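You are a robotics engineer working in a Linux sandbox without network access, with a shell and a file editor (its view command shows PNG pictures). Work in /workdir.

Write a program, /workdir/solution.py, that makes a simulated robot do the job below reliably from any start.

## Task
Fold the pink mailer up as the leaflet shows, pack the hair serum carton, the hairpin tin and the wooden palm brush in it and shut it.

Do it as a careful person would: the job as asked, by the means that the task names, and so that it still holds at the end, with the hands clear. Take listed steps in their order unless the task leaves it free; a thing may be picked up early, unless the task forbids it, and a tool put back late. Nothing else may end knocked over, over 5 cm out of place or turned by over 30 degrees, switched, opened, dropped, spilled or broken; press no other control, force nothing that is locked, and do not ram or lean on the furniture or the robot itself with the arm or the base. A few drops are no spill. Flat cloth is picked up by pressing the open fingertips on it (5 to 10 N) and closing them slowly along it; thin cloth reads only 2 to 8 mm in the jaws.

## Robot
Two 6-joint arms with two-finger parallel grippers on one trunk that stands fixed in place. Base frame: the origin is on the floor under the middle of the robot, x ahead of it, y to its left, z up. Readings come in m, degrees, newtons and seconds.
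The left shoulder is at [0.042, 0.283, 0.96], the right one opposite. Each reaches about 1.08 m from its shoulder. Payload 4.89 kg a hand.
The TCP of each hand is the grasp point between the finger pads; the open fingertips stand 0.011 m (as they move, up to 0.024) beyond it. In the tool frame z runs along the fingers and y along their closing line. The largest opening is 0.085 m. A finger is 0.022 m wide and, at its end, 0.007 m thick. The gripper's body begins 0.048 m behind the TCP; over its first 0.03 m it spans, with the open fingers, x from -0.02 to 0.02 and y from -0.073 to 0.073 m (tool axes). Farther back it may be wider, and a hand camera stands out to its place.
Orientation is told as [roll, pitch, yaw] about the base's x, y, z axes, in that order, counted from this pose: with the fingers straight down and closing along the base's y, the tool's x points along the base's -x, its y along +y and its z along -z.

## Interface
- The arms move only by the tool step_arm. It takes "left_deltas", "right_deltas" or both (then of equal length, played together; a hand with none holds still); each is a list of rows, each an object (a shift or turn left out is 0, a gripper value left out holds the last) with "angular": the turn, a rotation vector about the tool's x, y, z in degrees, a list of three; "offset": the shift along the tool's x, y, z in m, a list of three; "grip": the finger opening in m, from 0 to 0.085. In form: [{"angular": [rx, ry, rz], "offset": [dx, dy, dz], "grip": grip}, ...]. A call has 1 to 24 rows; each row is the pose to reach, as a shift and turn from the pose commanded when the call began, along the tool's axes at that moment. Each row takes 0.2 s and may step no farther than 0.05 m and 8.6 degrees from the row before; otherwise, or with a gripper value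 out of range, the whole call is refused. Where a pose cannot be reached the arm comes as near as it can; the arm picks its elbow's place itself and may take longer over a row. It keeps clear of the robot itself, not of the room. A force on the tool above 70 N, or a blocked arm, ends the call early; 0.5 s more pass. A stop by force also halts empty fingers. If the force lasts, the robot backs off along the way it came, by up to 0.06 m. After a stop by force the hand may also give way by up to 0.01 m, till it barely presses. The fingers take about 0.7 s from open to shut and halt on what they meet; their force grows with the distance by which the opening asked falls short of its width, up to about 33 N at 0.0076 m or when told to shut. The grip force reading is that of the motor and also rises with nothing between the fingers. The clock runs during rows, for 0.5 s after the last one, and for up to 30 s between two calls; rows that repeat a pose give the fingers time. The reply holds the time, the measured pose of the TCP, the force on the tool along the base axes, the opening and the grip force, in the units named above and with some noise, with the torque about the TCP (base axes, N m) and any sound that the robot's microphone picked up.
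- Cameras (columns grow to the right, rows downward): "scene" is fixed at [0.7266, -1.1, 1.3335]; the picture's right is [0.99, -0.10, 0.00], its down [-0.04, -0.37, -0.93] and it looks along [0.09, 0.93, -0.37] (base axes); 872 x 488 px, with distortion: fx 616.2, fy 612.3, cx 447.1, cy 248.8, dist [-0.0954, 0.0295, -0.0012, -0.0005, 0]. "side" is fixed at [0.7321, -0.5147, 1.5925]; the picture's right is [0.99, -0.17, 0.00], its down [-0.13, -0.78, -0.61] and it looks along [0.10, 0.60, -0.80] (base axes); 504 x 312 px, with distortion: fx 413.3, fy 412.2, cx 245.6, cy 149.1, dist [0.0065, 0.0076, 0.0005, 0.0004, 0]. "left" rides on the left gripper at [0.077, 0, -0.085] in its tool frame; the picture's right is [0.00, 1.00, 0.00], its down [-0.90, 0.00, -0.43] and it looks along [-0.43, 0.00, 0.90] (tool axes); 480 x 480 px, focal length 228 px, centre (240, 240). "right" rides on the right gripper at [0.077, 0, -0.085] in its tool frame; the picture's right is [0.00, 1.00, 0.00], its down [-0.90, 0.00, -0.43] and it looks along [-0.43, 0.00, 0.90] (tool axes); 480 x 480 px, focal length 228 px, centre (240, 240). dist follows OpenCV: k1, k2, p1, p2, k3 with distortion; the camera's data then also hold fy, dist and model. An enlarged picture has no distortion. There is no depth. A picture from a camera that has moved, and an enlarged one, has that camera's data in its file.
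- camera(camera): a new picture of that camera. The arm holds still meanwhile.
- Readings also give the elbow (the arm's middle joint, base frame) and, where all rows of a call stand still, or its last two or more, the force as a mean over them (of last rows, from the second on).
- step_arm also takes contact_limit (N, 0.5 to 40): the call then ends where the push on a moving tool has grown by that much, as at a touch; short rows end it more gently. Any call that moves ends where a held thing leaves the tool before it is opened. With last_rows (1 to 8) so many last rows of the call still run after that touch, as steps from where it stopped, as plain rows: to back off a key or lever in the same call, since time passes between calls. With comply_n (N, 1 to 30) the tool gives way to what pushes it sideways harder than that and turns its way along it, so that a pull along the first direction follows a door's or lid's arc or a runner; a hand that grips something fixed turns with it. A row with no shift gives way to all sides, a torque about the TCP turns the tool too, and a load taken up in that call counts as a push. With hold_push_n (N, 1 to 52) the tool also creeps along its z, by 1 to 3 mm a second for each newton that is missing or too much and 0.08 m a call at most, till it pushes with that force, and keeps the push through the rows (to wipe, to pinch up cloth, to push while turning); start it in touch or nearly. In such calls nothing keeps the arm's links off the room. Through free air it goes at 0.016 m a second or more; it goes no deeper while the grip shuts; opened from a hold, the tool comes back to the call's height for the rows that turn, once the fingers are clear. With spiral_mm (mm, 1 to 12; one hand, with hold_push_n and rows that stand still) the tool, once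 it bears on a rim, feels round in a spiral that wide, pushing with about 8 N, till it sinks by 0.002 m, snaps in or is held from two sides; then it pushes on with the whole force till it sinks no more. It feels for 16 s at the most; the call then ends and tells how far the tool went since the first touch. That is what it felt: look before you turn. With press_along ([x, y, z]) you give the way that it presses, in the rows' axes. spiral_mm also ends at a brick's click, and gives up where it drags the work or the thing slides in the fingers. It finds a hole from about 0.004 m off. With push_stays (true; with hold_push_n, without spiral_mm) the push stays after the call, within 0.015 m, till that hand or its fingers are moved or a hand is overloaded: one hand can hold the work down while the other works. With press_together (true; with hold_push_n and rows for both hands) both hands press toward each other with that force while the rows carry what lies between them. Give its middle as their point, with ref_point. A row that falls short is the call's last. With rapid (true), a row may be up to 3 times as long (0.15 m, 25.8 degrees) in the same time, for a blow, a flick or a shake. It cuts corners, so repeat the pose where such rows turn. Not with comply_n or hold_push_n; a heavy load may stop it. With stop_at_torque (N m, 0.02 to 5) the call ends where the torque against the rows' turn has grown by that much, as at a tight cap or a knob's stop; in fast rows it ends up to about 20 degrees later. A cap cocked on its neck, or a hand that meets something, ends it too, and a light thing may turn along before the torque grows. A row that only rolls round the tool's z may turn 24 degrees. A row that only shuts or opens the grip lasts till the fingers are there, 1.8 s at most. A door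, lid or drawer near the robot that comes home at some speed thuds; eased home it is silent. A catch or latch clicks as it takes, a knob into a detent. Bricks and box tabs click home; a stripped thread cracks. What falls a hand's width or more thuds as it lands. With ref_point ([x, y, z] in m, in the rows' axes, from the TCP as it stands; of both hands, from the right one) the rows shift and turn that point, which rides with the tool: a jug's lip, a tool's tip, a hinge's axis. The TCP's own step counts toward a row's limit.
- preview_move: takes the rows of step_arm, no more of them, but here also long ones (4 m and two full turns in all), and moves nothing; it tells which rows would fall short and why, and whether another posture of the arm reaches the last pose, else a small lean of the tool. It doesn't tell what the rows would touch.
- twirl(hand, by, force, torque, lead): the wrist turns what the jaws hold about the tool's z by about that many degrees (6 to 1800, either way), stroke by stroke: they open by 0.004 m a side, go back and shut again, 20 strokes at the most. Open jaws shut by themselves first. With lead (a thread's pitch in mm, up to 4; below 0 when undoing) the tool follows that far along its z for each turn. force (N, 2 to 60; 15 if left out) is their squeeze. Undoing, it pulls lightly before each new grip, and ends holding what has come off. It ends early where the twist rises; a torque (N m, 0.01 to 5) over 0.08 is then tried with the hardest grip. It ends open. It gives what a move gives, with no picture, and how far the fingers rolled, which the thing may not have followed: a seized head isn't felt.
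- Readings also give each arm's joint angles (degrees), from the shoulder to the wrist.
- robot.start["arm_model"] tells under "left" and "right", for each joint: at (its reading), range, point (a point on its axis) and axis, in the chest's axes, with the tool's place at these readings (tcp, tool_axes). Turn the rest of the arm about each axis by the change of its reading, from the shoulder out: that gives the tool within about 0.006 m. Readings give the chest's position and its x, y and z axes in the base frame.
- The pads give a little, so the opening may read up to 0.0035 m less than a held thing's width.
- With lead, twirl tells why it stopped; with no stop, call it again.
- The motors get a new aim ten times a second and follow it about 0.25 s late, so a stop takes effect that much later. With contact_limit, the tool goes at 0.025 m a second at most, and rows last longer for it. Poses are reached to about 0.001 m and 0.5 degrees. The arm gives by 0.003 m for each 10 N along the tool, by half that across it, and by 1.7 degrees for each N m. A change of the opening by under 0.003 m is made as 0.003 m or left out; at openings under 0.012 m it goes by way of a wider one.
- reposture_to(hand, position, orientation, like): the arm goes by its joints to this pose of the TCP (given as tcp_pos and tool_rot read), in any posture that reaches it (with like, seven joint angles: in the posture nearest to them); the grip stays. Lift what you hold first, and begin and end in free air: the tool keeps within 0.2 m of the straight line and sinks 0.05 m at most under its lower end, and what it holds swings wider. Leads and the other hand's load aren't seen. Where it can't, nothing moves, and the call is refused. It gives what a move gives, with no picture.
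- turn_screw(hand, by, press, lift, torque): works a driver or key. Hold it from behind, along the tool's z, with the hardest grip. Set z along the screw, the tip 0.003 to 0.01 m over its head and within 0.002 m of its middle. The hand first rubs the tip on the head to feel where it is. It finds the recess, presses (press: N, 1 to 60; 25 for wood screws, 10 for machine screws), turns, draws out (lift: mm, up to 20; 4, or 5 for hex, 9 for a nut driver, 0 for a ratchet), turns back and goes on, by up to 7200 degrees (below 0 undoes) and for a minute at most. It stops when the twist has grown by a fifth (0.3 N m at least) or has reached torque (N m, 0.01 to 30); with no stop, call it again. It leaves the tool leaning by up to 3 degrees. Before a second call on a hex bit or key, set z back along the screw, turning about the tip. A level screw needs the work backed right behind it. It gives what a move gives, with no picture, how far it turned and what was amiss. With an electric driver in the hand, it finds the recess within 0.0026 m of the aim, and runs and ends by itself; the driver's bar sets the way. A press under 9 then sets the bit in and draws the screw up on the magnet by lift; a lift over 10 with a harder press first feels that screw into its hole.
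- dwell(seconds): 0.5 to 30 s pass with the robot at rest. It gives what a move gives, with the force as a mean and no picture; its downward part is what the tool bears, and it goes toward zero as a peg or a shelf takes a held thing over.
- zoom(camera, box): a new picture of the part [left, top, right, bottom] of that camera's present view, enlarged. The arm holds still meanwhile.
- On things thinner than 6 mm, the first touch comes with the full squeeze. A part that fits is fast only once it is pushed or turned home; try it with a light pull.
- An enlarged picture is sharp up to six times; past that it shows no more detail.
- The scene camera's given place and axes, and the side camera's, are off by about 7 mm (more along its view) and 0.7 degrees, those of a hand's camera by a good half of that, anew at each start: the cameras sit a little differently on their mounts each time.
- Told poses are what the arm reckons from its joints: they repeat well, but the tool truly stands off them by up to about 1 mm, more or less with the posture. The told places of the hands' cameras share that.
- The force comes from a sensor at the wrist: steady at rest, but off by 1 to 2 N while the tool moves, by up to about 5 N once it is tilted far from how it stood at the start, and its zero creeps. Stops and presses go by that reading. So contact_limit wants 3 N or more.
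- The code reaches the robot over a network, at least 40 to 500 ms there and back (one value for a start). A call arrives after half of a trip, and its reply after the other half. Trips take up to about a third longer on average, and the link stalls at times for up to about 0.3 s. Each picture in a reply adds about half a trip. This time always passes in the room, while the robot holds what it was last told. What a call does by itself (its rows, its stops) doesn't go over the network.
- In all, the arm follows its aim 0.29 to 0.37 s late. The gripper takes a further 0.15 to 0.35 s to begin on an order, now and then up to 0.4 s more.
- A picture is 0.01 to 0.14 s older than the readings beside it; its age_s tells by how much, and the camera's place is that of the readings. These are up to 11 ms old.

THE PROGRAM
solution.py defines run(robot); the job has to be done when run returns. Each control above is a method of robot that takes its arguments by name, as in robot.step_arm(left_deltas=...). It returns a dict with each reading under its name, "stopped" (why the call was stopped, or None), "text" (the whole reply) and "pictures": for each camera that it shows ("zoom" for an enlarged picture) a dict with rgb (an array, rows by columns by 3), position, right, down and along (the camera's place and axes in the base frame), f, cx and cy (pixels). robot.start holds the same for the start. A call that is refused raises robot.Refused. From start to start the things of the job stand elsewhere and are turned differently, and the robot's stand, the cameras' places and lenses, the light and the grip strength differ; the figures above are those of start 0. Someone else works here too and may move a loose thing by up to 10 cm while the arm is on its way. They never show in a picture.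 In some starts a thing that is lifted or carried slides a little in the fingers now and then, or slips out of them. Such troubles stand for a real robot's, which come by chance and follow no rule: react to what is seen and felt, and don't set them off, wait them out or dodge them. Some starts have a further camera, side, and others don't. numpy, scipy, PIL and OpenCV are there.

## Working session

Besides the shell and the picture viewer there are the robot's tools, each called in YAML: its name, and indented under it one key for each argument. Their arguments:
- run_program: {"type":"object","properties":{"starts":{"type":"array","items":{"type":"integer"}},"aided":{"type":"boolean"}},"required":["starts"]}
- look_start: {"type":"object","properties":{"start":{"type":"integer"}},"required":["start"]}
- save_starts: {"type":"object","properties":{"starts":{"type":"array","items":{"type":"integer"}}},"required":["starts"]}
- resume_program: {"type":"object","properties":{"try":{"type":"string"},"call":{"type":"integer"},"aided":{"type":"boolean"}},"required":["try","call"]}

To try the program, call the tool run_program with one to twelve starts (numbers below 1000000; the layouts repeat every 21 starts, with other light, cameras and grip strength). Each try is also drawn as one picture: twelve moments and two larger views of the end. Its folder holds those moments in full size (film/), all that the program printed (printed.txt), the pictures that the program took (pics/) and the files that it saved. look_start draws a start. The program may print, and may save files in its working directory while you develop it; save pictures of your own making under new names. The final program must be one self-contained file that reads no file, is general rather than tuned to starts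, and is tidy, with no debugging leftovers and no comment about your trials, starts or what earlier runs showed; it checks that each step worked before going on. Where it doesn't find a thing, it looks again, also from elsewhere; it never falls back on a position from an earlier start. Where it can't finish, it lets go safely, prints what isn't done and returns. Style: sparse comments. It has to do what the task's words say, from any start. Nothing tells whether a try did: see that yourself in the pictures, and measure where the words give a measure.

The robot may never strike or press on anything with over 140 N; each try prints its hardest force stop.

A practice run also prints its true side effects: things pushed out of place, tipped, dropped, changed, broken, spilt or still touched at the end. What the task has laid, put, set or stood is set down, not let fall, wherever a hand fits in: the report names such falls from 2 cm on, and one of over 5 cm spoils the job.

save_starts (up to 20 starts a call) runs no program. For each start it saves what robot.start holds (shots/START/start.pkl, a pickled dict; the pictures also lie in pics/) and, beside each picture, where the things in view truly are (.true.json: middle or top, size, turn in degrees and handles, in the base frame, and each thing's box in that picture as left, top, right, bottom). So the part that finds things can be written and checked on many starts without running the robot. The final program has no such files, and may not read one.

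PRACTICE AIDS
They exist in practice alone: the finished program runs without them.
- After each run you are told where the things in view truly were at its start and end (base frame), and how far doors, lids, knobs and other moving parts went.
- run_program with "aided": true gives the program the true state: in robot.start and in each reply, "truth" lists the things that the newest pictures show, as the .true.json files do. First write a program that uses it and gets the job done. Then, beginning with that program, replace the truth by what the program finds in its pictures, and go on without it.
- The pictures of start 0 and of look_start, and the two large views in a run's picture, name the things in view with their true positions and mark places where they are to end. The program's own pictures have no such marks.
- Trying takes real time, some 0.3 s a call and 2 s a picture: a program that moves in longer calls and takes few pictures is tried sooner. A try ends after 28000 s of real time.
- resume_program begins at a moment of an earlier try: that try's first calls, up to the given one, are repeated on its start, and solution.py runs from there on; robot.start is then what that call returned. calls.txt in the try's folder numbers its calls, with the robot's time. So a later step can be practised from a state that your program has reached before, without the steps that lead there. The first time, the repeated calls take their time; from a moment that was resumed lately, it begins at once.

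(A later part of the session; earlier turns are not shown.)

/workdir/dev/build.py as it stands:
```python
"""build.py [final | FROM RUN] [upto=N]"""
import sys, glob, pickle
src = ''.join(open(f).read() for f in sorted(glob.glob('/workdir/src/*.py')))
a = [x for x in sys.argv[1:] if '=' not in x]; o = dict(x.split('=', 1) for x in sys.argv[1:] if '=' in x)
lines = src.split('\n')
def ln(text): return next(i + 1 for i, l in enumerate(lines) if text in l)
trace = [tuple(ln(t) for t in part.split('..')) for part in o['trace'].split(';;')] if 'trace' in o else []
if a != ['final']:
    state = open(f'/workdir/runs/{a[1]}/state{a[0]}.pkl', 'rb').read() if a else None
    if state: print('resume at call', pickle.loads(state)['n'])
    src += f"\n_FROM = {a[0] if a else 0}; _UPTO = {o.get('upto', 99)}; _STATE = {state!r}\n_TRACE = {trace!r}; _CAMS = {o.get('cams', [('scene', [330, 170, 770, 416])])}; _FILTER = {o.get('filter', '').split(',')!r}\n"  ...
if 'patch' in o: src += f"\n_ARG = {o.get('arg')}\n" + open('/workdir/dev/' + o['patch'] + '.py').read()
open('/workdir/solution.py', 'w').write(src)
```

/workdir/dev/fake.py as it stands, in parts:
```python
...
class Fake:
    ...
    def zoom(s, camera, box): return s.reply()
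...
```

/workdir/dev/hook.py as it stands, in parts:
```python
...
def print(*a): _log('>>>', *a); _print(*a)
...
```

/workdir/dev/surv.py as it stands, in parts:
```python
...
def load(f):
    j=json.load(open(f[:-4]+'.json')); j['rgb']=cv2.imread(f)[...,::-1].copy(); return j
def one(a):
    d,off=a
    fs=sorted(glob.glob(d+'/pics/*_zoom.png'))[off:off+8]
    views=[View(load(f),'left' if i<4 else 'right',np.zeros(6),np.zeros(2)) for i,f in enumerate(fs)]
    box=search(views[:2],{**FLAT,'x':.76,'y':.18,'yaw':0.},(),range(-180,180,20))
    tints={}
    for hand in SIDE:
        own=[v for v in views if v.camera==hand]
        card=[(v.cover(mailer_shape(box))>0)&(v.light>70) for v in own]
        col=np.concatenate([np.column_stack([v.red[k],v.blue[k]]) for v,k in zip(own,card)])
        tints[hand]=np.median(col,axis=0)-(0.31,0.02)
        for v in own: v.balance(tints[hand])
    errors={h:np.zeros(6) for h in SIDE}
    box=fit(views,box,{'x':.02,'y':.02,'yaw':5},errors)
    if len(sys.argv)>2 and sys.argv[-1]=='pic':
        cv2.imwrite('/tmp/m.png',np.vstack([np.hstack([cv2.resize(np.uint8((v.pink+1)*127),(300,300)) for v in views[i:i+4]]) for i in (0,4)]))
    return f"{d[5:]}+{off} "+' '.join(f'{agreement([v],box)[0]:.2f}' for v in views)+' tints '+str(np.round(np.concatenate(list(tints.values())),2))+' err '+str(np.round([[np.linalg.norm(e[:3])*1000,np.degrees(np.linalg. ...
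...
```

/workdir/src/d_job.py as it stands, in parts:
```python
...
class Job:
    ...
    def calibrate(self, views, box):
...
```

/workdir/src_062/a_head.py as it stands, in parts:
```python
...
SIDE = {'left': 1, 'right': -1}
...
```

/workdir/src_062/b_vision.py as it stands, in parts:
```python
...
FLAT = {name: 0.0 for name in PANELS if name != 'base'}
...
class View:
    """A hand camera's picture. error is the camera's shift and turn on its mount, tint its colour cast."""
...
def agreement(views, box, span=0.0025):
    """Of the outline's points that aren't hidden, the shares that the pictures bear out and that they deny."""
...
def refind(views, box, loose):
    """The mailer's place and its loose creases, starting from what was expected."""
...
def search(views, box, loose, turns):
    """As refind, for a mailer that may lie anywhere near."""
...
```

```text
truly, at the end (base frame, m): pink mailer middle [0.73, 0.099, 0.741], turned -90.0 degrees; hair serum carton middle [0.731, 0.099, 0.752], turned -90.0 degrees; pink mailer inside top [0.734, 0.099, 0.743], turned -90.0 degrees; hairpin tin middle [0.73, 0.1, 0.769], turned -90.0 degrees; wooden palm brush middle [0.728, 0.1, 0.786], turned -86.0 degrees; pink mailer left wall top middle [0.73, 0.194, 0.81], turned to 91.1 degrees (shut 90.0, open 0.0); pink mailer left front ear middle [0.701, 0.194, 0.775], turned to 89.4 degrees (shut 90.0, open 0.0); pink mailer left outer wall middle [0.73, 0.197, 0.776], turned to 89.6 degrees (shut 90.0, open 0.0); pink mailer left inner wall middle [0.73, 0.19, 0.777], turned to 88.3 degrees (shut 90.0, open 0.0); pink mailer left lid wing middle [0.732, 0.184, 0.783], turned to 94.9 degrees (shut 90.0, open 0.0); pink mailer left back ear middle [0.758, 0.194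, 0.774], turned to 89.5 degrees (shut 90.0, open 0.0); pink mailer right wall top middle [0.73, 0.004, 0.811], turned to 90.1 degrees (shut 90.0, open 0.0); goods board middle [0.812, -0.161, 0.744], turned -72.0 degrees; pink mailer right front ear middle [0.701, 0.004, 0.775], turned to 89.4 degrees (shut 90.0, open 0.0); pink mailer front wall middle [0.678, 0.099, 0.776], turned to 89.3 degrees (shut 90.0, open 0.0); pink mailer tuck flap middle [0.681, 0.099, 0.776], turned to 88.7 degrees (shut 90.0, open 0.0)
truly, parts that move: pink mailer left front ear turns from 90 (shut) to 0 (open) degrees: -0 at the start, -49.8 to 158.7 on the way, 89.4 at the end; pink mailer front wall turns from 90 (shut) to 0 (open) degrees: 0 at the start, 0 to 152.6 on the way, 89.3 at the end; pink mailer right inner wall turns from 90 (shut) to 0 (open) degrees: -0 at the start, -0 to 133.1 on the way, 89.3 at the end; pink mailer left outer wall turns from 90 (shut) to 0 (open) degrees: -0 at the start, -0 to 90.4 on the way, 89.6 at the end; pink mailer left wall top turns from 90 (shut) to 0 (open) degrees: -0 at the start, -0 to 94.7 on the way, 91.1 at the end; pink mailer right wall top turns from 90 (shut) to 0 (open) degrees: -0 at the start, -0.2 to 94.6 on the way, 90.1 at the end; pink mailer left inner wall turns from 90 (shut) to 0 (open) degrees: -0 at the start, -0 to 133.9 on the way, 88.3 at the end; pink mailer right front ear turns from 90 (shut) to 0 (open) degrees: -0 at the start, -49.8 to 159.5 on the way, 89.4 at the end
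The mailer is folded, packed and shut.

start 217: the program ran to its end; ended at 837 s after 385 calls; force stops 0; side effects: none; picture: runs/065_start217/film.png
truly, at the start (base frame, m): pink mailer middle [0.748, 0.16, 0.741], turned -75.0 degrees; hair serum carton middle [0.796, -0.182, 0.757], turned -102.0 degrees; pink mailer inside top [0.752, 0.161, 0.743], turned -75.0 degrees; hairpin tin middle [0.712, -0.17, 0.756], turned -95.0 degrees; wooden palm brush middle [0.88, -0.194, 0.757], turned -92.0 degrees; pink mailer left front ear middle [0.636, 0.252, 0.741], turned to -0.0 degrees (shut 90.0, open 0.0); pink mailer front wall middle [0.665, 0.138, 0.741], turned to 0.0 degrees (shut 90.0, open 0.0); pink mailer left outer wall middle [0.714, 0.289, 0.741], turned to -0.0 degrees (shut 90.0, open 0.0); pink mailer left wall top middle [0.704, 0.325, 0.741], turned to -0.0 degrees (shut 90.0, open 0.0); pink mailer left inner wall middle [0.695, 0.361, 0.741], turned to -0.0 degrees (shut 90.0, open 0.0); goods board middle [0.796, -0.182, 0.744], turned -98.0 degrees; pink mailer left back ear middle [0.8, 0.296, 0.741], turned to 0.0 degrees (shut 90.0, open 0.0); pink mailer right front ear middle [0.697, 0.025, 0.741], turned to -0.0 degrees (shut 90.0, open 0.0); pink mailer back wall middle [0.832, 0.182, 0.741], turned to -0.0 degrees (shut 90.0, open 0.0); pink mailer right outer wall middle [0.782, 0.032, 0.741], turned to -0.0 degrees (shut 90.0, open 0.0); pink mailer right inner wall middle [0.802, -0.04, 0.741], turned to -0.0 degrees (shut 90.0, open 0.0)
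truly, at the end (base frame, m): pink mailer middle [0.73, 0.099, 0.741], turned -90.0 degrees; hair serum carton middle [0.731, 0.097, 0.752], turned -90.0 degrees; pink mailer inside top [0.734, 0.099, 0.743], turned -90.0 degrees; hairpin tin middle [0.73, 0.1, 0.769], turned -90.0 degrees; wooden palm brush middle [0.727, 0.1, 0.786], turned -91.0 degrees; pink mailer left wall top middle [0.731, 0.194, 0.81], turned to 91.0 degrees (shut 90.0, open 0.0); pink mailer left front ear middle [0.701, 0.194, 0.775], turned to 89.4 degrees (shut 90.0, open 0.0); pink mailer left outer wall middle [0.731, 0.197, 0.776], turned to 89.6 degrees (shut 90.0, open 0.0); pink mailer left inner wall middle [0.73, 0.19, 0.777], turned to 88.4 degrees (shut 90.0, open 0.0); pink mailer left lid wing middle [0.733, 0.184, 0.783], turned to 94.9 degrees (shut 90.0, open 0.0); goods board middle [0.796, -0.182, 0.744], turned -98.0 degrees; pink mailer left back ear middle [0.759, 0.194, 0.774], turned to 89.5 degrees (shut 90.0, open 0.0); pink mailer right wall top middle [0.729, 0.003, 0.811], turned to 89.3 degrees (shut 90.0, open 0.0); pink mailer right front ear middle [0.7, 0.004, 0.775], turned to 89.4 degrees (shut 90.0, open 0.0); pink mailer front wall middle [0.678, 0.099, 0.776], turned to 89.3 degrees (shut 90.0, open 0.0); pink mailer tuck flap middle [0.681, 0.099, 0.775], turned to 88.2 degrees (shut 90.0, open 0.0)
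truly, parts that move: pink mailer left front ear turns from 90 (shut) to 0 (open) degrees: -0 at the start, -60.8 to 161.2 on the way, 89.4 at the end; pink mailer front wall turns from 90 (shut) to 0 (open) degrees: 0 at the start, 0 to 155.8 on the way, 89.3 at the end; pink mailer left outer wall turns from 90 (shut) to 0 (open) degrees: -0 at the start, -0.1 to 90.4 on the way, 89.6 at the end; pink mailer left wall top turns from 90 (shut) to 0 (open) degrees: -0 at the start, -0 to 94.8 on the way, 91 at the end; pink mailer left inner wall turns from 90 (shut) to 0 (open) degrees: -0 at the start, -0 to 130.1 on the way, 88.4 at the end; pink mailer left back ear turns from 90 (shut) to 0 (open) degrees: 0 at the start, -55.6 to 148.5 on the way, 89.5 at the end; pink mailer right front ear turns from 90 (shut) to 0 (open) degrees: -0 at the start, -60.8 to 159.5 on the way, 89.4 at the end; pink mailer back wall turns from 90 (shut) to 0 (open) degrees: -0 at the start, -0 to 154.3 on the way, 91.1 at the end
The mailer is folded, packed and shut.

start 218: the program ran to its end; ended at 834 s after 380 calls; force stops 0; side effects: none; picture: runs/065_start218/film.png
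truly, at the start (base frame, m): pink mailer middle [0.76, 0.191, 0.741], turned -92.0 degrees; hair serum carton middle [0.783, -0.191, 0.757], turned -98.0 degrees; pink mailer inside top [0.764, 0.191, 0.743], turned -92.0 degrees; hairpin tin middle [0.698, -0.185, 0.756], turned -91.0 degrees; wooden palm brush middle [0.867, -0.198, 0.757], turned -88.0 degrees; pink mailer front wall middle [0.675, 0.195, 0.741], turned to 0.0 degrees (shut 90.0, open 0.0); pink mailer right front ear middle [0.671, 0.077, 0.741], turned to -0.0 degrees (shut 90.0, open 0.0); pink mailer left front ear middle [0.681, 0.313, 0.741], turned to -0.0 degrees (shut 90.0, open 0.0); goods board middle [0.783, -0.191, 0.744], turned -94.0 degrees; pink mailer right outer wall middle [0.755, 0.059, 0.741], turned to -0.0 degrees (shut 90.0, open 0.0); pink mailer left outer wall middle [0.766, 0.324, 0.741], turned to -0.0 degrees (shut 90.0, open 0.0); pink mailer right wall top middle [0.753, 0.021, 0.741], turned to -0.0 degrees (shut 90.0, open 0.0); pink mailer left wall top middle [0.768, 0.362, 0.741], turned to -0.0 degrees (shut 90.0, open 0.0); pink mailer back wall middle [0.846, 0.188, 0.741], turned to -0.0 degrees (shut 90.0, open 0.0); pink mailer right inner wall middle [0.751, -0.016, 0.741], turned to -0.0 degrees (shut 90.0, open 0.0); pink mailer left inner wall middle [0.769, 0.399, 0.741], turned to -0.0 degrees (shut 90.0, open 0.0)
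truly, at the end (base frame, m): pink mailer middle [0.728, 0.098, 0.741], turned -90.0 degrees; hair serum carton middle [0.729, 0.097, 0.752], turned -90.0 degrees; pink mailer inside top [0.732, 0.098, 0.743], turned -90.0 degrees; hairpin tin middle [0.727, 0.1, 0.769], turned -90.0 degrees; wooden palm brush middle [0.726, 0.098, 0.786], turned -89.0 degrees; pink mailer left wall top middle [0.728, 0.193, 0.81], turned to 91.1 degrees (shut 90.0, open 0.0); pink mailer left front ear middle [0.699, 0.193, 0.775], turned to 89.4 degrees (shut 90.0, open 0.0); pink mailer left outer wall middle [0.728, 0.197, 0.776], turned to 89.6 degrees (shut 90.0, open 0.0); pink mailer left inner wall middle [0.728, 0.19, 0.777], turned to 88.3 degrees (shut 90.0, open 0.0); pink mailer left lid wing middle [0.73, 0.183, 0.784], turned to 94.0 degrees (shut 90.0, open 0.0); goods board middle [0.783, -0.191, 0.744], turned -94.0 degrees; pink mailer left back ear middle [0.756, 0.193, 0.774], turned to 89.5 degrees (shut 90.0, open 0.0); pink mailer right wall top middle [0.728, 0.003, 0.81], turned to 90.6 degrees (shut 90.0, open 0.0); pink mailer right front ear middle [0.698, 0.003, 0.775], turned to 89.4 degrees (shut 90.0, open 0.0); pink mailer front wall middle [0.676, 0.098, 0.776], turned to 89.3 degrees (shut 90.0, open 0.0); pink mailer tuck flap middle [0.679, 0.098, 0.776], turned to 88.7 degrees (shut 90.0, open 0.0)
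truly, parts that move: pink mailer front wall turns from 90 (shut) to 0 (open) degrees: 0 at the start, 0 to 152.1 on the way, 89.3 at the end; pink mailer right front ear turns from 90 (shut) to 0 (open) degrees: -0 at the start, -47.9 to 157.9 on the way, 89.4 at the end; pink mailer left front ear turns from 90 (shut) to 0 (open) degrees: -0 at the start, -47.9 to 161 on the way, 89.4 at the end; pink mailer right outer wall turns from 90 (shut) to 0 (open) degrees: -0 at the start, -0.6 to 90.5 on the way, 89.6 at the end; pink mailer left outer wall turns from 90 (shut) to 0 (open) degrees: -0 at the start, -0 to 90.4 on the way, 89.6 at the end; pink mailer right wall top turns from 90 (shut) to 0 (open) degrees: -0 at the start, -0.5 to 94.8 on the way, 90.6 at the end; pink mailer left wall top turns from 90 (shut) to 0 (open) degrees: -0 at the start, -0 to 94.9 on the way, 91.1 at the end; pink mailer back wall turns from 90 (shut) to 0 (open) degrees: -0 at the start, -0 to 154.3 on the way, 91 at the end
The mailer is folded, packed and shut.

start 219: the program ran to its end; ended at 996 s after 431 calls; force stops 0; side effects: none; picture: runs/065_start219/film.png
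truly, at the start (base frame, m): pink mailer middle [0.776, 0.173, 0.741], turned -99.0 degrees; hair serum carton middle [0.838, -0.153, 0.757], turned -85.0 degrees; pink mailer inside top [0.78, 0.172, 0.743], turned -99.0 degrees; hairpin tin middle [0.754, -0.167, 0.756], turned -78.0 degrees; wooden palm brush middle [0.922, -0.14, 0.757], turned -75.0 degrees; pink mailer front wall middle [0.691, 0.187, 0.741], turned to 0.0 degrees (shut 90.0, open 0.0); pink mailer right front ear middle [0.673, 0.07, 0.741], turned to -0.0 degrees (shut 90.0, open 0.0); pink mailer left front ear middle [0.712, 0.302, 0.741], turned to -0.0 degrees (shut 90.0, open 0.0); pink mailer right outer wall middle [0.754, 0.041, 0.741], turned to -0.0 degrees (shut 90.0, open 0.0); pink mailer right wall top middle [0.748, 0.004, 0.741], turned to -0.0 degrees (shut 90.0, open 0.0); pink mailer left outer wall middle [0.798, 0.304, 0.741], turned to -0.0 degrees (shut 90.0, open 0.0); pink mailer right inner wall middle [0.742, -0.032, 0.741], turned to -0.0 degrees (shut 90.0, open 0.0); pink mailer left wall top middle [0.804, 0.341, 0.741], turned to -0.0 degrees (shut 90.0, open 0.0); pink mailer back wall middle [0.861, 0.158, 0.741], turned to -0.0 degrees (shut 90.0, open 0.0); pink mailer left inner wall middle [0.81, 0.378, 0.741], turned to -0.0 degrees (shut 90.0, open 0.0); pink mailer right back ear middle [0.84, 0.043, 0.741], turned to 0.0 degrees (shut 90.0, open 0.0)
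truly, at the end (base frame, m): pink mailer middle [0.728, 0.101, 0.741], turned -90.0 degrees; hair serum carton middle [0.73, 0.1, 0.752], turned -91.0 degrees; pink mailer inside top [0.732, 0.101, 0.743], turned -90.0 degrees; hairpin tin middle [0.727, 0.102, 0.769], turned -91.0 degrees; wooden palm brush middle [0.724, 0.104, 0.786], turned -90.0 degrees; pink mailer left wall top middle [0.729, 0.196, 0.81], turned to 93.6 degrees (shut 90.0, open 0.0); pink mailer left front ear middle [0.699, 0.197, 0.775], turned to 89.5 degrees (shut 90.0, open 0.0); pink mailer left outer wall middle [0.729, 0.2, 0.776], turned to 89.6 degrees (shut 90.0, open 0.0); pink mailer left inner wall middle [0.729, 0.193, 0.776], turned to 85.8 degrees (shut 90.0, open 0.0); pink mailer left lid wing middle [0.73, 0.186, 0.784], turned to 94.6 degrees (shut 90.0, open 0.0); pink mailer left back ear middle [0.757, 0.196, 0.774], turned to 89.5 degrees (shut 90.0, open 0.0); pink mailer right wall top middle [0.728, 0.006, 0.811], turned to 90.0 degrees (shut 90.0, open 0.0); pink mailer front wall middle [0.676, 0.101, 0.776], turned to 89.3 degrees (shut 90.0, open 0.0); pink mailer tuck flap middle [0.679, 0.101, 0.776], turned to 88.8 degrees (shut 90.0, open 0.0); pink mailer right front ear middle [0.699, 0.006, 0.775], turned to 89.4 degrees (shut 90.0, open 0.0); pink mailer lid middle [0.728, 0.101, 0.809], turned to 90.9 degrees (shut 90.0, open 0.0)
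truly, parts that move: pink mailer front wall turns from 90 (shut) to 0 (open) degrees: 0 at the start, 0 to 152 on the way, 89.3 at the end; pink mailer right front ear turns from 90 (shut) to 0 (open) degrees: -0 at the start, -47.6 to 155.6 on the way, 89.4 at the end; pink mailer left front ear turns from 90 (shut) to 0 (open) degrees: -0 at the start, -47.6 to 158.6 on the way, 89.5 at the end; pink mailer right outer wall turns from 90 (shut) to 0 (open) degrees: -0 at the start, -0.6 to 90.5 on the way, 89.6 at the end; pink mailer right wall top turns from 90 (shut) to 0 (open) degrees: -0 at the start, -0.4 to 94.8 on the way, 90 at the end; pink mailer left outer wall turns from 90 (shut) to 0 (open) degrees: -0 at the start, -0 to 90.4 on the way, 89.6 at the end; pink mailer right inner wall turns from 90 (shut) to 0 (open) degrees: -0 at the start, -0 to 135.2 on the way, 89.4 at the end; pink mailer left wall top turns from 90 (shut) to 0 (open) degrees: -0 at the start, -0 to 94.9 on the way, 93.6 at the end
Setback: the lid fold stands at 55 degrees
The mailer is folded, packed and shut.

start 220: the program ran to its end; ended at 845 s after 379 calls; force stops 0; side effects: none; picture: runs/065_start220/film.png
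truly, at the start (base frame, m): pink mailer middle [0.757, 0.13, 0.741], turned -117.0 degrees; hair serum carton middle [0.811, -0.168, 0.757], turned -92.0 degrees; pink mailer inside top [0.76, 0.128, 0.743], turned -117.0 degrees; hairpin tin middle [0.726, -0.171, 0.756], turned -85.0 degrees; wooden palm brush middle [0.896, -0.164, 0.757], turned -82.0 degrees; pink mailer front wall middle [0.68, 0.168, 0.741], turned to 0.0 degrees (shut 90.0, open 0.0); pink mailer left front ear middle [0.734, 0.273, 0.741], turned to -0.0 degrees (shut 90.0, open 0.0); pink mailer right front ear middle [0.629, 0.062, 0.741], turned to -0.0 degrees (shut 90.0, open 0.0); pink mailer left outer wall middle [0.816, 0.249, 0.741], turned to -0.0 degrees (shut 90.0, open 0.0); pink mailer right inner wall middle [0.664, -0.056, 0.741], turned to -0.0 degrees (shut 90.0, open 0.0); goods board middle [0.811, -0.168, 0.744], turned -88.0 degrees; pink mailer left wall top middle [0.833, 0.283, 0.741], turned to -0.0 degrees (shut 90.0, open 0.0); pink mailer right outer wall middle [0.697, 0.011, 0.741], turned to -0.0 degrees (shut 90.0, open 0.0); pink mailer left inner wall middle [0.85, 0.316, 0.741], turned to -0.0 degrees (shut 90.0, open 0.0); pink mailer right wall top middle [0.68, -0.023, 0.741], turned to -0.0 degrees (shut 90.0, open 0.0); pink mailer back wall middle [0.834, 0.091, 0.741], turned to -0.0 degrees (shut 90.0, open 0.0)
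truly, at the end (base frame, m): pink mailer middle [0.73, 0.099, 0.741], turned -89.0 degrees; hair serum carton middle [0.731, 0.097, 0.752], turned -90.0 degrees; pink mailer inside top [0.734, 0.099, 0.743], turned -89.0 degrees; hairpin tin middle [0.731, 0.1, 0.769], turned -89.0 degrees; wooden palm brush middle [0.73, 0.1, 0.786], turned -89.0 degrees; pink mailer left wall top middle [0.729, 0.194, 0.81], turned to 94.1 degrees (shut 90.0, open 0.0); pink mailer left front ear middle [0.7, 0.194, 0.775], turned to 89.5 degrees (shut 90.0, open 0.0); pink mailer left outer wall middle [0.729, 0.197, 0.776], turned to 89.6 degrees (shut 90.0, open 0.0); pink mailer left lid wing middle [0.73, 0.184, 0.784], turned to 94.5 degrees (shut 90.0, open 0.0); pink mailer left inner wall middle [0.729, 0.19, 0.776], turned to 85.3 degrees (shut 90.0, open 0.0); pink mailer left back ear middle [0.757, 0.194, 0.774], turned to 89.5 degrees (shut 90.0, open 0.0); pink mailer right wall top middle [0.731, 0.004, 0.81], turned to 90.5 degrees (shut 90.0, open 0.0); goods board middle [0.811, -0.168, 0.744], turned -88.0 degrees; pink mailer right front ear middle [0.702, 0.003, 0.775], turned to 89.4 degrees (shut 90.0, open 0.0); pink mailer front wall middle [0.678, 0.098, 0.776], turned to 89.3 degrees (shut 90.0, open 0.0); pink mailer tuck flap middle [0.681, 0.098, 0.777], turned to 89.6 degrees (shut 90.0, open 0.0)
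truly, parts that move: pink mailer front wall turns from 90 (shut) to 0 (open) degrees: 0 at the start, 0 to 153.8 on the way, 89.3 at the end; pink mailer left front ear turns from 90 (shut) to 0 (open) degrees: -0 at the start, -54 to 159.8 on the way, 89.5 at the end; pink mailer right front ear turns from 90 (shut) to 0 (open) degrees: -0 at the start, -54 to 157.3 on the way, 89.4 at the end; pink mailer left outer wall turns from 90 (shut) to 0 (open) degrees: -0 at the start, -0.1 to 90.4 on the way, 89.6 at the end; pink mailer right inner wall turns from 90 (shut) to 0 (open) degrees: -0 at the start, -0 to 132.2 on the way, 88.9 at the end; pink mailer left wall top turns from 90 (shut) to 0 (open) degrees: -0 at the start, -0.1 to 94.8 on the way, 94.1 at the end; pink mailer right outer wall turns from 90 (shut) to 0 (open) degrees: -0 at the start, -0.6 to 90.5 on the way, 89.6 at the end; pink mailer left inner wall turns from 90 (shut) to 0 (open) degrees: -0 at the start, -0 to 131.5 on the way, 85.3 at the end
The mailer is folded, packed and shut.
```

```bash
cd /workdir && rm -rf src_065; cp -r src src_065; cp solution.py final_065.py; cat > dev/mont.py <<'EOF'
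"""mont.py RUN FROM TO [cols] : the program's pictures between two call numbers"""
import sys,glob,cv2,numpy as np
d,a,b=sys.argv[1],int(sys.argv[2]),int(sys.argv[3]); c=int(sys.argv[4]) if len(sys.argv)>4 else 4
f=[x for x in sorted(glob.glob(f'/workdir/runs/{d}/pics/*_zoom.png')) if a<=int(x.split('/')[-1].split('_')[0])<=b]
n=1280//c
im=[cv2.putText(cv2.resize(cv2.imread(x),(n,n)),x.split('/')[-1].split('_')[0],(5,20),0,0.7,(255,255,255),2) for x in f]
im+=[np.zeros((n,n,3),np.uint8)]*(-len(im)%c)
cv2.imwrite('/tmp/m.png',np.vstack([np.hstack(im[i:i+c]) for i in range(0,len(im),c)])); print(len(f))
EOF
ls runs/065_start213/pics | grep png | tr '\n' ' ' | sed 's/_zoom.png//g'; python3 dev/mont.py 065_start213 130 290
```

```text
000_left.png 000_right.png 000_scene.png 000_side.png 003 006 008 011 015 017 020 022 028 031 077 079 082 094 096 098 117 120 122 129 131 144 146 154 169 172 175 190 192 224 226 231 243 245 324 326 330 341 344 376 378 382 393 395 427 429 433 445 447 14
```

View /tmp/m.png

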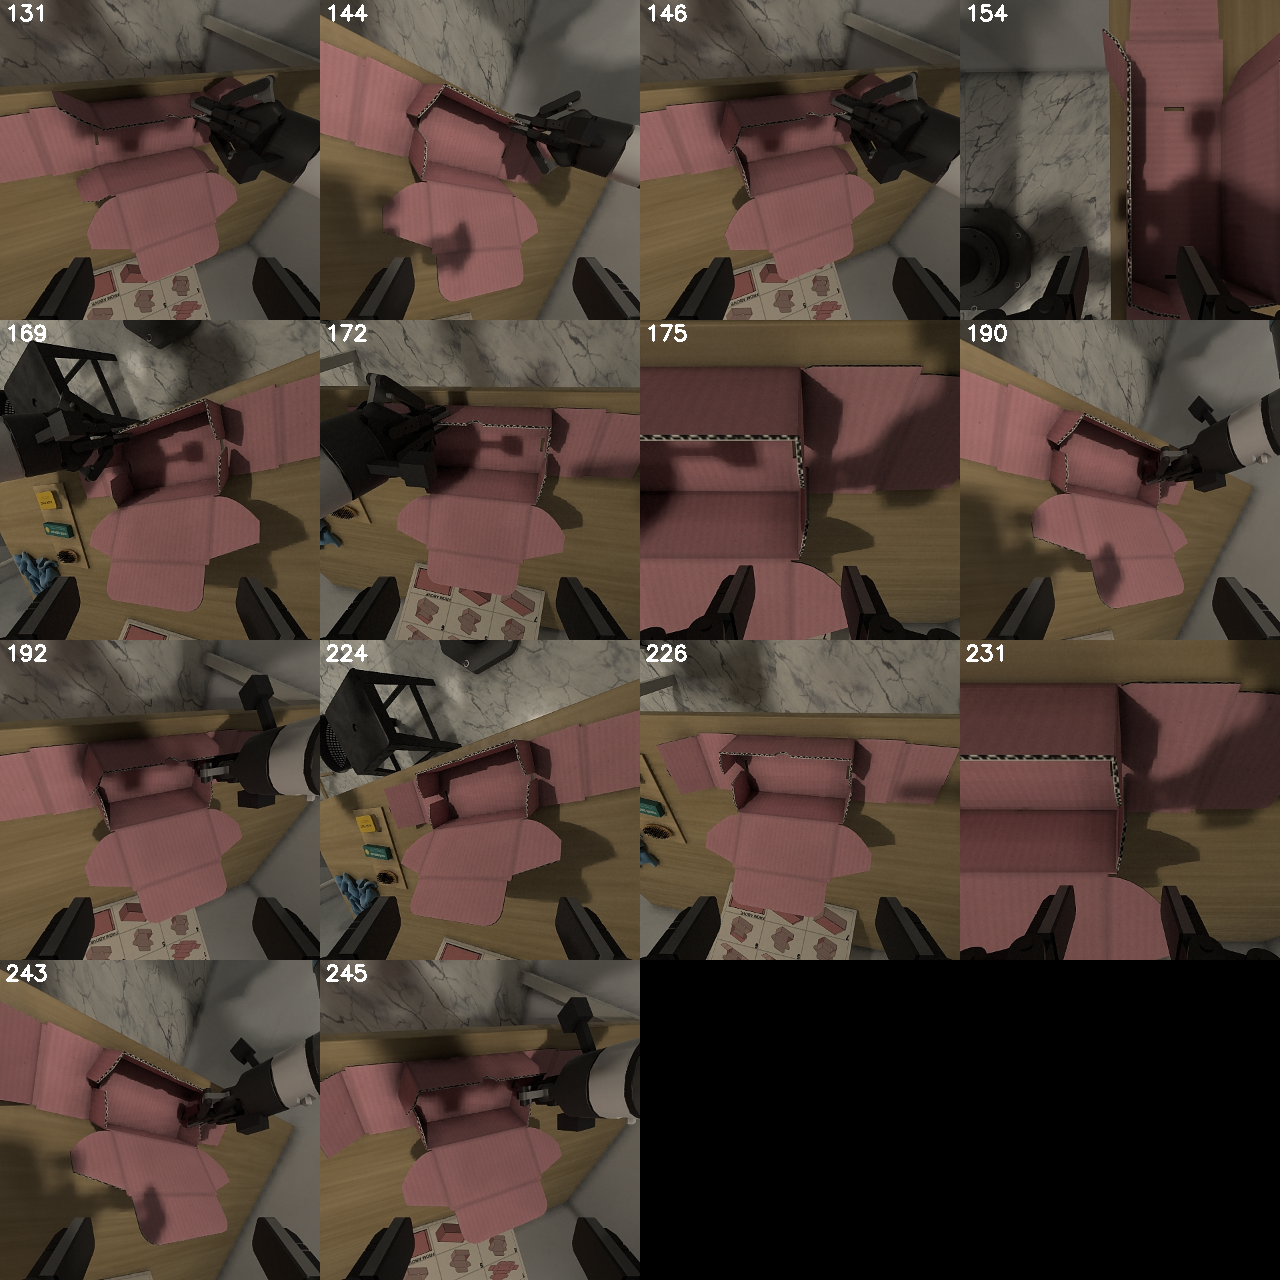

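```bash
cd /workdir && python3 dev/build.py upto=5 && grep -n zoom runs/065_start213/calls.txt | awk '{print $1}' | cut -d: -f1 | tr '\n' ' '; grep -h -E 'look' runs/06[01]_*/log.txt | grep -E 'rfe=' | awk '{for(i=1;i<=NF;i++) if($i ~ /^(rfe|rbe)=/) printf "%s ", $i; printf "| "}' | cut -c1-1500
```

```text
3 5 7 9 12 14 16 18 22 25 60 62 64 73 75 77 92 94 96 102 104 115 117 124 137 139 142 156 158 187 189 193 204 206 280 282 286 297 299 329 331 335 346 348 378 380 384 395 397 rfe=-18/-19 | rfe=-19/-19 | rfe=-19/-19 rbe=-28/-27 | rfe=-19/-19 rbe=-27 | rfe=90/88 rbe=85/83 | rfe=90/88 rbe=84/83 | rfe=89/88 rbe=84/83 | rfe=-26/-26 | rfe=-26/-26 | rfe=-25/-26 rbe=-29/-27 | rfe=-26/-26 rbe=-27 | rfe=91/90 rbe=86/85 | rfe=92/90 rbe=92/85 | rfe=91/90 rbe=88/85 | rfe=1/0 | rfe=-24/-25 | rfe=-25/-25 | rfe=-24/-25 rbe=-27/-25 | rfe=-26/-25 rbe=-25 | rfe=90/88 rbe=87/85 | rfe=90/88 rbe=89/85 | rfe=90/88 rbe=87/85 | rfe=-20/-20 | rfe=-19/-20 | rfe=-20/-20 rbe=-27/-25 | rfe=-20/-20 rbe=-26 | rfe=90/87 rbe=86/84 | rfe=90/87 rbe=86/84 | rfe=90/87 rbe=86/84 | rfe=-25/-25 | rfe=-25/-25 | rfe=-25/-25 rbe=-29/-27 | rfe=-25/-25 rbe=-27 | rfe=91/89 rbe=85/83 | rfe=91/89 rbe=84/83 | rfe=91/89 rbe=84/83 | rfe=-26/-26 | rfe=-27/-26 | rfe=-26/-26 rbe=-29/-27 | rfe=-27/-26 rbe=-27 | rfe=90/88 rbe=86/83 | rfe=90/88 rbe=85/83 | rfe=90/88 rbe=85/83 | rfe=-30/-30 | rfe=-30/-30 | rfe=-31/-30 rbe=-29/-27 | rfe=-30/-30 rbe=-28 | rfe=89/87 rbe=86/84 | rfe=90/87 rbe=85/83 | rfe=89/87 rbe=85/83 | rfe=-34/-32 | rfe=-32/-32 | rfe=-32/-32 rbe=-26/-24 | rfe=-32/-32 rbe=-24 | rfe=89/87 rbe=87/85 | rfe=90/87 rbe=89/85 | rfe=90/87 rbe=87/85 | rfe=-27/-28 | rfe=-28/-28 | rfe=-27/-28 rbe=-27/-26 | rfe=-28/-28 rbe=-26 | rfe=89/87 rbe=85/84 | rfe=89/87 rbe=85/84 | rfe=89/87 rbe=85/84 | rfe=-23/-24 | rfe=-24/-24 | rfe=-24/-24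 rbe=-28/-26 | rfe=-23/-24 rbe=-27 | rfe=89/88 rbe=85/83 | rfe=90/88 rbe=87/83 | rfe=89/88 rbe=85/83 | rfe=-28/-29 | rfe=-29/-29 | rfe=-28/-29 rbe=-29/-28 | rfe=-29/-29 rbe=
```

run_program:
  starts: [213]
  aided: true

```text
start 213: the program ran to its end; ended at 427 s after 204 calls; force stops 0; side effects: none; picture: runs/066_start213/film.png
truly, at the start (base frame, m): pink mailer middle [0.777, 0.217, 0.741], turned -96.0 degrees; hair serum carton middle [0.814, -0.171, 0.757], turned -100.0 degrees; pink mailer inside top [0.781, 0.216, 0.743], turned -96.0 degrees; hairpin tin middle [0.73, -0.163, 0.756], turned -93.0 degrees; wooden palm brush middle [0.899, -0.179, 0.757], turned -90.0 degrees; pink mailer left front ear middle [0.705, 0.342, 0.741], turned to -0.0 degrees (shut 90.0, open 0.0); pink mailer front wall middle [0.692, 0.225, 0.741], turned to 0.0 degrees (shut 90.0, open 0.0); pink mailer left outer wall middle [0.79, 0.349, 0.741], turned to -0.0 degrees (shut 90.0, open 0.0); pink mailer left wall top middle [0.794, 0.387, 0.741], turned to -0.0 degrees (shut 90.0, open 0.0); pink mailer left inner wall middle [0.797, 0.424, 0.741], turned to -0.0 degrees (shut 90.0, open 0.0); pink mailer right front ear middle [0.681, 0.108, 0.741], turned to -0.0 degrees (shut 90.0, open 0.0); pink mailer left back ear middle [0.873, 0.326, 0.741], turned to 0.0 degrees (shut 90.0, open 0.0); goods board middle [0.814, -0.171, 0.744], turned -96.0 degrees; pink mailer back wall middle [0.863, 0.208, 0.741], turned to -0.0 degrees (shut 90.0, open 0.0); pink mailer right outer wall middle [0.764, 0.084, 0.741], turned to -0.0 degrees (shut 90.0, open 0.0); pink mailer right inner wall middle [0.757, 0.01, 0.741], turned to -0.0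 degrees (shut 90.0, open 0.0)
truly, at the end (base frame, m): pink mailer middle [0.707, 0.214, 0.741], turned -89.0 degrees; hair serum carton middle [0.814, -0.171, 0.757], turned -100.0 degrees; pink mailer inside top [0.711, 0.214, 0.743], turned -89.0 degrees; hairpin tin middle [0.73, -0.163, 0.756], turned -93.0 degrees; wooden palm brush middle [0.899, -0.179, 0.757], turned -90.0 degrees; pink mailer left front ear middle [0.677, 0.31, 0.774], turned to 85.6 degrees (shut 90.0, open 0.0); pink mailer left lid wing middle [0.785, 0.327, 0.851], turned to 0.1 degrees (shut 90.0, open 0.0); pink mailer left inner wall middle [0.705, 0.422, 0.742], turned to -0.0 degrees (shut 90.0, open 0.0); pink mailer left wall top middle [0.705, 0.385, 0.742], turned to -0.0 degrees (shut 90.0, open 0.0); pink mailer left outer wall middle [0.705, 0.347, 0.742], turned to 0.0 degrees (shut 90.0, open 0.0); pink mailer front wall middle [0.656, 0.213, 0.776], turned to 91.1 degrees (shut 90.0, open 0.0); pink mailer left back ear middle [0.734, 0.312, 0.774], turned to 82.3 degrees (shut 90.0, open 0.0); pink mailer lid middle [0.786, 0.215, 0.851], turned to -36.3 degrees (shut 90.0, open 0.0); pink mailer tuck flap middle [0.833, 0.215, 0.917], turned to -0.0 degrees (shut 90.0, open 0.0); pink mailer back wall middle [0.758, 0.214, 0.776], turned to 90.8 degrees (shut 90.0, open 0.0); pink mailer right wall top middle [0.707, 0.119, 0.81], turned to 93.5 degrees (shut 90.0, open 0.0)
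truly, parts that move: pink mailer left front ear turns from 90 (shut) to 0 (open) degrees: -0 at the start, -49.1 to 155.8 on the way, 85.6 at the end; pink mailer front wall turns from 90 (shut) to 0 (open) degrees: 0 at the start, 0 to 152.4 on the way, 91.1 at the end; pink mailer left outer wall turns from 90 (shut) to 0 (open) degrees: -0 at the start, -0.1 to 0.6 on the way, 0 at the end; pink mailer left wall top turns from 90 (shut) to 0 (open) degrees: -0 at the start, -0 to -0 on the way, -0 at the end; pink mailer left inner wall turns from 90 (shut) to 0 (open) degrees: -0 at the start, -0 to -0 on the way, -0 at the end; pink mailer right front ear turns from 90 (shut) to 0 (open) degrees: -0 at the start, -49.1 to 157.6 on the way, 89.5 at the end; pink mailer left back ear turns from 90 (shut) to 0 (open) degrees: 0 at the start, -55 to 149.8 on the way, 82.3 at the end; pink mailer back wall turns from 90 (shut) to 0 (open) degrees: -0 at the start, -0 to 154.1 on the way, 90.8 at the end
Gave up (dev stop). Not done: the left side, packing the carton, packing the tin, packing the brush, the left wing, the tuck, the right wing, shutting the lid
```

```bash
cd /workdir && cat > dev/replay.py <<'EOF'
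import sys; A=sys.argv; sys.argv=['x']
exec(open('/workdir/dev/surv.py').read().split("def one")[0])
def calib(d):
    fs=sorted(glob.glob(d+'/pics/*_zoom.png'))[:8]
    views=[View(load(f),'left' if i<4 else 'right',np.zeros(6),np.zeros(2)) for i,f in enumerate(fs)]
    box=search(views[:2],{**FLAT,'x':.76,'y':.18,'yaw':0.},(),range(-180,180,20))
    job=Job.__new__(Job); job.errors={h:np.zeros(6) for h in SIDE}
    job.box=job.calibrate(views+[views[3],views[7]],box); return job
def views(job,d,hand,*ns): return [View(load(f'{d}/pics/{n:03d}_zoom.png'),hand,job.errors[hand],job.tints[hand]) for n in ns]
def show(b,keys): return f"({b['x']:.4f},{b['y']:.4f},{b['yaw']:.1f}) "+' '.join(f"{''.join(w[0] for w in k.split()) if ' ' in k else k}={b[k]:.0f}" for k in keys)
EOF
cat > /tmp/r.py <<'EOF'
exec(open('/workdir/dev/replay.py').read())
d='runs/065_start213'; job=calib(d)
b={**FLAT,'x':.7,'y':.21,'yaw':0,'front':90,'back':86,'lid':-37,'left front ear':-28,'right front ear':-28,'left back ear':-28,'right back ear':-28}
K=['front','back','lid','left front ear','right front ear','left back ear','right back ear']
for hand,ns,exp in (('right',(129,131),{}),('right',(144,146),{'right front ear':88,'right back ear':88}),('left',(169,172),{'left front ear':88,'left back ear':88}),('right',(190,192),{}),('left',(224,226),{'right outer':20,'right inner':40}),('right',(243,245),{})):
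    if 'right outer' in exp: K+=['right outer','right top','right inner']
    v=views(job,d,hand,*ns); b=refind(v,{**b,**exp},K); b=refind(v,b,K); print(ns,show(b,K),round(agreement(v,b)[0],2))
EOF
python3 /tmp/r.py; sed -n 104,190p runs/065_start213/calls.txt | awk '{printf "%s:%s ", $1, $2}'; echo; grep -A75 'fold_ears' runs/066_start213/all.txt | grep -v -E 'drift|confirm' | cut -c1-130 | head -100
```

```text
(129, 131) (0.7016,0.2128,-0.1) front=90 back=82 lid=-36 lfe=-28 rfe=-27 lbe=-30 rbe=-27 0.88
(144, 146) (0.7011,0.2130,-0.1) front=90 back=77 lid=-36 lfe=-27 rfe=87 lbe=-28 rbe=87 0.9
(169, 172) (0.7017,0.2111,-0.2) front=90 back=77 lid=-37 lfe=88 rfe=87 lbe=83 rbe=87 0.9
(190, 192) (0.7057,0.2140,-0.3) front=94 back=90 lid=-36 lfe=88 rfe=86 lbe=92 rbe=87 0.88
(224, 226) (0.7095,0.2154,-0.4) front=92 back=87 lid=-36 lfe=89 rfe=86 lbe=85 rbe=85 ro=2 rt=-2 ri=37 0.88
(243, 245) (0.7116,0.2181,-0.2) front=94 back=92 lid=-36 lfe=89 rfe=84 lbe=92 rbe=88 ro=1 rt=4 ri=34 0.89
104:221.5 105:225.7 106:231.2 107:232.5 108:234.8 109:237.3 110:242.9 111:244.2 112:246.5 113:247.6 114:251.5 115:251.6 116:253.6 117:253.7 118:254.9 119:257.0 120:258.7 121:261.8 122:263.5 123:266.8 124:266.9 125:270.7 126:273.2 127:277.1 128:282.6 129:283.9 130:286.2 131:288.7 132:294.2 133:295.6 134:297.9 135:299.0 136:302.7 137:302.9 138:304.9 139:305.0 140:306.9 141:308.4 142:308.5 143:312.3 144:314.8 145:315.7 146:317.8 147:319.5 148:320.8 149:322.1 150:323.4 151:324.8 152:326.1 153:327.4 154:328.7 155:332.4 156:332.5 157:334.5 158:334.6 159:339.0 160:340.3 161:342.0 162:343.3 163:345.0 164:346.3 165:347.6 166:348.9 167:352.6 168:354.1 169:358.1 170:363.6 171:367.1 172:371.0 173:372.7 174:373.6 175:377.9 176:380.2 177:382.1 178:383.0 179:385.1 180:386.8 181:387.7 182:389.8 183:391.5 184:395.2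 185:397.7 186:400.1 187:400.1 188:402.1 189:402.2 190:405.6 
   [106] fold_ears:863 r F=[-2 -1  2] w=0.0 z=32.3 o=[0 0 1]  
   [107] fold_ears:864 r F=[ 0 -4  3] w=0.0 z=32.8 o=[-2  3  2]  
   [108] fold_ears:864 r F=[ 0 -4  2] w=0.0 z=32.7 o=[-2  3  1]  
   [109] fold_ears:866 r F=[-3  0  2] w=0.0 z=61.8 o=[0 1 1]  
   [110] fold_ears:863 r F=[-3 -1  3] w=0.0 z=32.0 o=[-1  0  1]  
   [111] fold_ears:864 r F=[-4 -1  3] w=0.0 z=32.1 o=[0 0 1]  
   [112] fold_ears:864 r F=[-3 -1  3] w=0.0 z=32.1 o=[0 1 1]  
   [113] fold_ears:866 r F=[-2  0  2] w=0.0 z=61.9 o=[0 0 2]  
   [114] fold_ears:868 r F=[-2  0  2] w=0.0 z=141.7 o=[-1  0  1]  
   [115] look:617 r F=[-2  0  1] w=85.1 z=286.2 o=[0 0 1]  
   [117] look:617 r F=[-2 -1  3] w=85.1 z=280.6 o=[0 0 1]  
   [119] let_go:673 l F=[0 0 1] w=2.9 z=62.3 o=[-2 -1  3]  
   [120] let_go:674 l F=[0 0 1] w=44.8 z=62.3 o=[-2 -1  3]  
   [121] let_go:675 l F=[0 0 1] w=44.8 z=162.3 o=[-1 -2  3]  
   [122] fold_ears:847 l F=[0 0 0] w=0.0 z=183.8 o=[-1 -1  3]  
   [123] fold_ears:848 r F=[0 0 0] w=0.0 z=182.9 o=[0 0 0]  
   [124] grasp:643 r F=[-1  0  1] w=49.7 z=135.9 o=[0 0 0]  
   [126] grasp:646 r F=[-1  0  2] w=49.7 z=61.2 o=[0 0 0]  
   [127] grasp:648 r F=[-1  0  2] w=2.9 z=61.2 o=[0 0 0]  
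   [128] fold_ears:863 l F=[-1  0  2] w=0.0 z=32.0 o=[-1  0  1]  
   [129] fold_ears:864 l F=[1 1 3] w=0.0 z=32.8 o=[-2 -1  1]  
   [130] fold_ears:864 l F=[1 1 2] w=0.0 z=32.8 o=[-2 -1  1]  
   [131] fold_ears:866 l F=[ 0 -1  2] w=0.0 z=63.0 o=[-1  0  2]  
   [132] fold_ears:863 l F=[0 0 1] w=0.0 z=32.2 o=[-1  0  1]  
   [133] fold_ears:864 l F=[-2  1  2] w=0.0 z=32.6 o=[ 0 -1  2]  
   [134] fold_ears:864 l F=[-2  1  2] w=0.0 z=32.6 o=[0 0 1]  
   [135] fold_ears:866 l F=[ 0 -1  2] w=0.0 z=61.9 o=[-1  0  1]  
   [136] fold_ears:868 l F=[-1  0  1] w=0.0 z=142.3 o=[-1  0  1]  
   [137] look:617 l F=[0 0 0] w=85.1 z=300.2 o=[-1  1  2]  
   [139] look:617 l F=[0 0 1] w=85.1 z=308.7 o=[-1  0  2]  
   [141] hold_side:664 l F=[0 1 0] w=50.4 z=188.3 o=[-1  0  2]  
   [142] grasp:643 l F=[0 1 1] w=50.4 z=126.7 o=[-1  0  1]  
   [144] grasp:646 l F=[0 1 1] w=50.4 z=52.8 o=[-1  0  2]  
   [145] grasp:648 l F=[-1  0  1] w=3.2 z=52.5 o=[-1  1  1]  
   [146] let_go:673 r F=[0 1 1] w=2.9 z=61.4 o=[-1  0  0]  
   [147] let_go:674 r F=[-1  0  1] w=44.8 z=61.4 o=[0 1 1]  
   [148] let_go:675 r F=[-1  0  1] w=44.8 z=161.4 o=[0 0 0]  
   [149] fold_side:882 l F=[0 1 9] w=2.9 z=52.2 o=[-1  0  1]  
   [150] fold_side:882 l F=[-3  1 17] w=2.9 z=52.0 o=[-1  0  1]  
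   [151] fold_side:882 l F=[-5  1 25] w=2.9 z=51.5 o=[-1  0  1]  
   [152] fold_side:882 l F=[-7  1 29] w=2.9 z=49.5 o=[-1  0  1]  
   [153] fold_side:882 l F=[-10   2  30] w=2.9 z=47.3 o=[-1  0  1]  
   [154] fold_side:882 l F=[-12   1  28] w=2.9 z=43.9 o=[-1  0  1]  
   [155] fold_side:882 l F=[-12   1  29] w=2.9 z=42.3 o=[-1  0  1]  
   [156] look:617 r F=[-2  0  2] w=84.8 z=290.5 o=[-10   2  24]  
   [158] look:617 r F=[-1 -1  3] w=84.8 z=283.3 o=[-7  1 23]  
   [160] fold_side:899 r F=[0 0 0] w=0.0 z=103.0 o=[-8  1 24]  
   [161] feel:748 r F=[0 0 0] w=0.0 z=31.1 o=[-7  1 23]  
   [162] feel:750 r F=[-1  0  7] w=0.0 z=24.5 o=[-7  1 24]  
   [163] lift_edge:725 r F=[ 0  0 -1] w=0.0 z=35.6 o=[-7  1 23]  
   [164] lift_edge:727 r F=[ 0 -1  2] w=0.0 z=24.9 o=[-6  1 22]  
   [165] lift_edge:733 r F=[ 0 -6  2] w=0.0 z=24.9 o=[-5  1 21]  
   [166] lift_edge:735 r F=[  0 -10   2] w=0.0 z=25.0 o=[-5  3 22]  
   [167] lift_edge:737 r F=[  0 -10   8] w=0.0 z=74.4 o=[-4  5 23]  
   [168] lift_edge:740 r F=[0 1 0] w=0.0 z=68.8 o=[-5  6 25]  
   [169] lift_edge:743 r F=[ 0 -2  0] w=0.0 z=69.4 o=[ 0  3 20]  
   [170] fold_side:906 r F=[-1 -1  2] w=0.0 z=119.1 o=[ 0  2 19]  
   [171] fold_side:906 r F=[0 0 1] w=0.0 z=106.4 o=[ 0  3 19]  
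   [172] fold_side:907 r F=[-1 -1  2] w=0.0 z=109.0 o=[ 1  3 19]  
   [173] fold_side:908 r F=[ 0 -1  2] w=60.5 z=106.5 o=[ 0  2 20]  
   [174] fold_side:910 l F=[-2  2  7] w=2.9 z=37.6 o=[-1 -1  2]  
   [175] fold_side:912 r F=[ 0 -1  3] w=36.0 z=75.5 o=[1 0 2] stopped in row 13 (right hand): the held thing left the tool; the co
   [176] renew:494 l F=[-2  1  8] w=2.9 z=38.4 o=[-1 -1  3]  
   [177] fold_side:912 r F=[ 0 -1  4] w=36.0 z=72.6 o=[-3  1 12]  
   [178] fold_side:912 r F=[-1  0  2] w=36.0 z=58.2 o=[-2  1  8]  
   [179] fold_side:914 r F=[1 0 3] w=14.4 z=56.2 o=[-2  0 12]  
   [180] fold_side:915 r F=[ 0 -4  3] w=9.2 z=55.6 o=[-1  1  9]  
   [181] let_go:673 l F=[0 2 1] w=2.9 z=38.6 o=[ 0 -3  3]  
   [182] let_go:674 l F=[0 1 1] w=44.8 z=37.9 o=[-1 -1  2]  
   [183] let_go:675 l F=[0 0 0] w=44.8 z=138.4 o=[-1 -1  1]  
   [184] fold_side:919 r F=[ 0 -1  2] w=13.1 z=55.6 o=[0 0 0]  
   [185] fold_side:920 r F=[-1 -2  6] w=13.7 z=41.7 o=[0 1 0]  
   [186] latch:933 r F=[-1 -2  7] w=13.7 z=41.7 o=[0 1 0]  
   [187] latch:935 r F=[-1 -3  6] w=9.2 z=41.3 o=[0 1 0]  
   [188] latch:935 r F=[-1 -1  1] w=9.5 z=41.5 o=[0 1 0]  
   [189] latch:937 r F=[-2 -4 11] w=9.2 z=41.2 o=[0 1 0]  
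   [190] latch:937 r F=[-2 -4 17] w=9.2 z=41.1 o=[0 1 0]  
   [191] latch:937 r F=[-4 -5 22] w=9.5 z=40.0 o=[0 1 0]  
   [192] latch:937 r F=[-4 -6 26] w=9.5 z=39.8 o=[0 0 0]  
   [193] latch:937 r F=[-4 -7 29] w=9.5 z=39.6 o=[0 1 0]  
   [194] latch:937 r F=[-5 -8 34] w=9.5 z=39.4 o=[0 0 0]  
   [195] latch:937 r F=[-5 -9 38] w=9.5 z=39.2 o=[0 1 0]  
   [196] latch:937 r F=[-6 -8 40] w=9.5 z=36.9 o=[0 1 0]  heard: click
   [197] latch:937 r F=[-6 -8 44] w=9.5 z=36.8 o=[0 1 0]  
   [198] latch:937 r F=[-4 -7 47] w=9.5 z=36.8 o=[0 1 0]  
   [199] latch:940 r F=[ 0 -2  6] w=9.5 z=36.8 o=[0 0 1]  
   [200] let_go:673 r F=[ 0 -1  2] w=9.5 z=37.1 o=[0 1 0]  
   [201] let_go:674 r F=[ 0 -1  4] w=45.2 z=37.7 o=[0 0 1]  
   [202] let_go:675 r F=[ 0 -1  1] w=45.2 z=137.2 o=[0 1 0]  
   [203] withdraw:1220 r F=[0 0 0] w=45.2 z=279.1 o=[0 1 0]  
   [204] withdraw:1221 l F=[0 0 0] w=44.8 z=280.2 o=[0 0 0]  
```

```bash
cd /workdir && cat > dev/peek.py <<'EOF'
import numpy as np, cv2
def run(robot):
    T={}; ims=[]
    s=robot.start
    for h in ('left','right'): print(h, s.get(h+'_tcp_pos'), s.get(h+'_tool_rot'), s.get(h+'_ft_force'), s.get(h+'_grip_width'))
    for cam,box in (('scene',[330,170,770,416]),('right',[0,0,480,480])):
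        q=robot.zoom(camera=cam,box=box); ims.append(cv2.resize(q['pictures']['zoom']['rgb'][...,::-1],(800,448) if cam=='scene' else (448,448)))
        T.update({t['name'].replace('pink mailer ',''):t for t in q.get('truth') or []})
    cv2.imwrite('peek.png',np.hstack(ims))
    print(np.round(T['pink mailer']['centre'],4), T['pink mailer']['yaw'], ' '.join(f"{n}={t['now']:.0f}" for n,t in sorted(T.items()) if 'now' in t))
EOF
cp dev/peek.py solution.py
```

```text
(no output)
```

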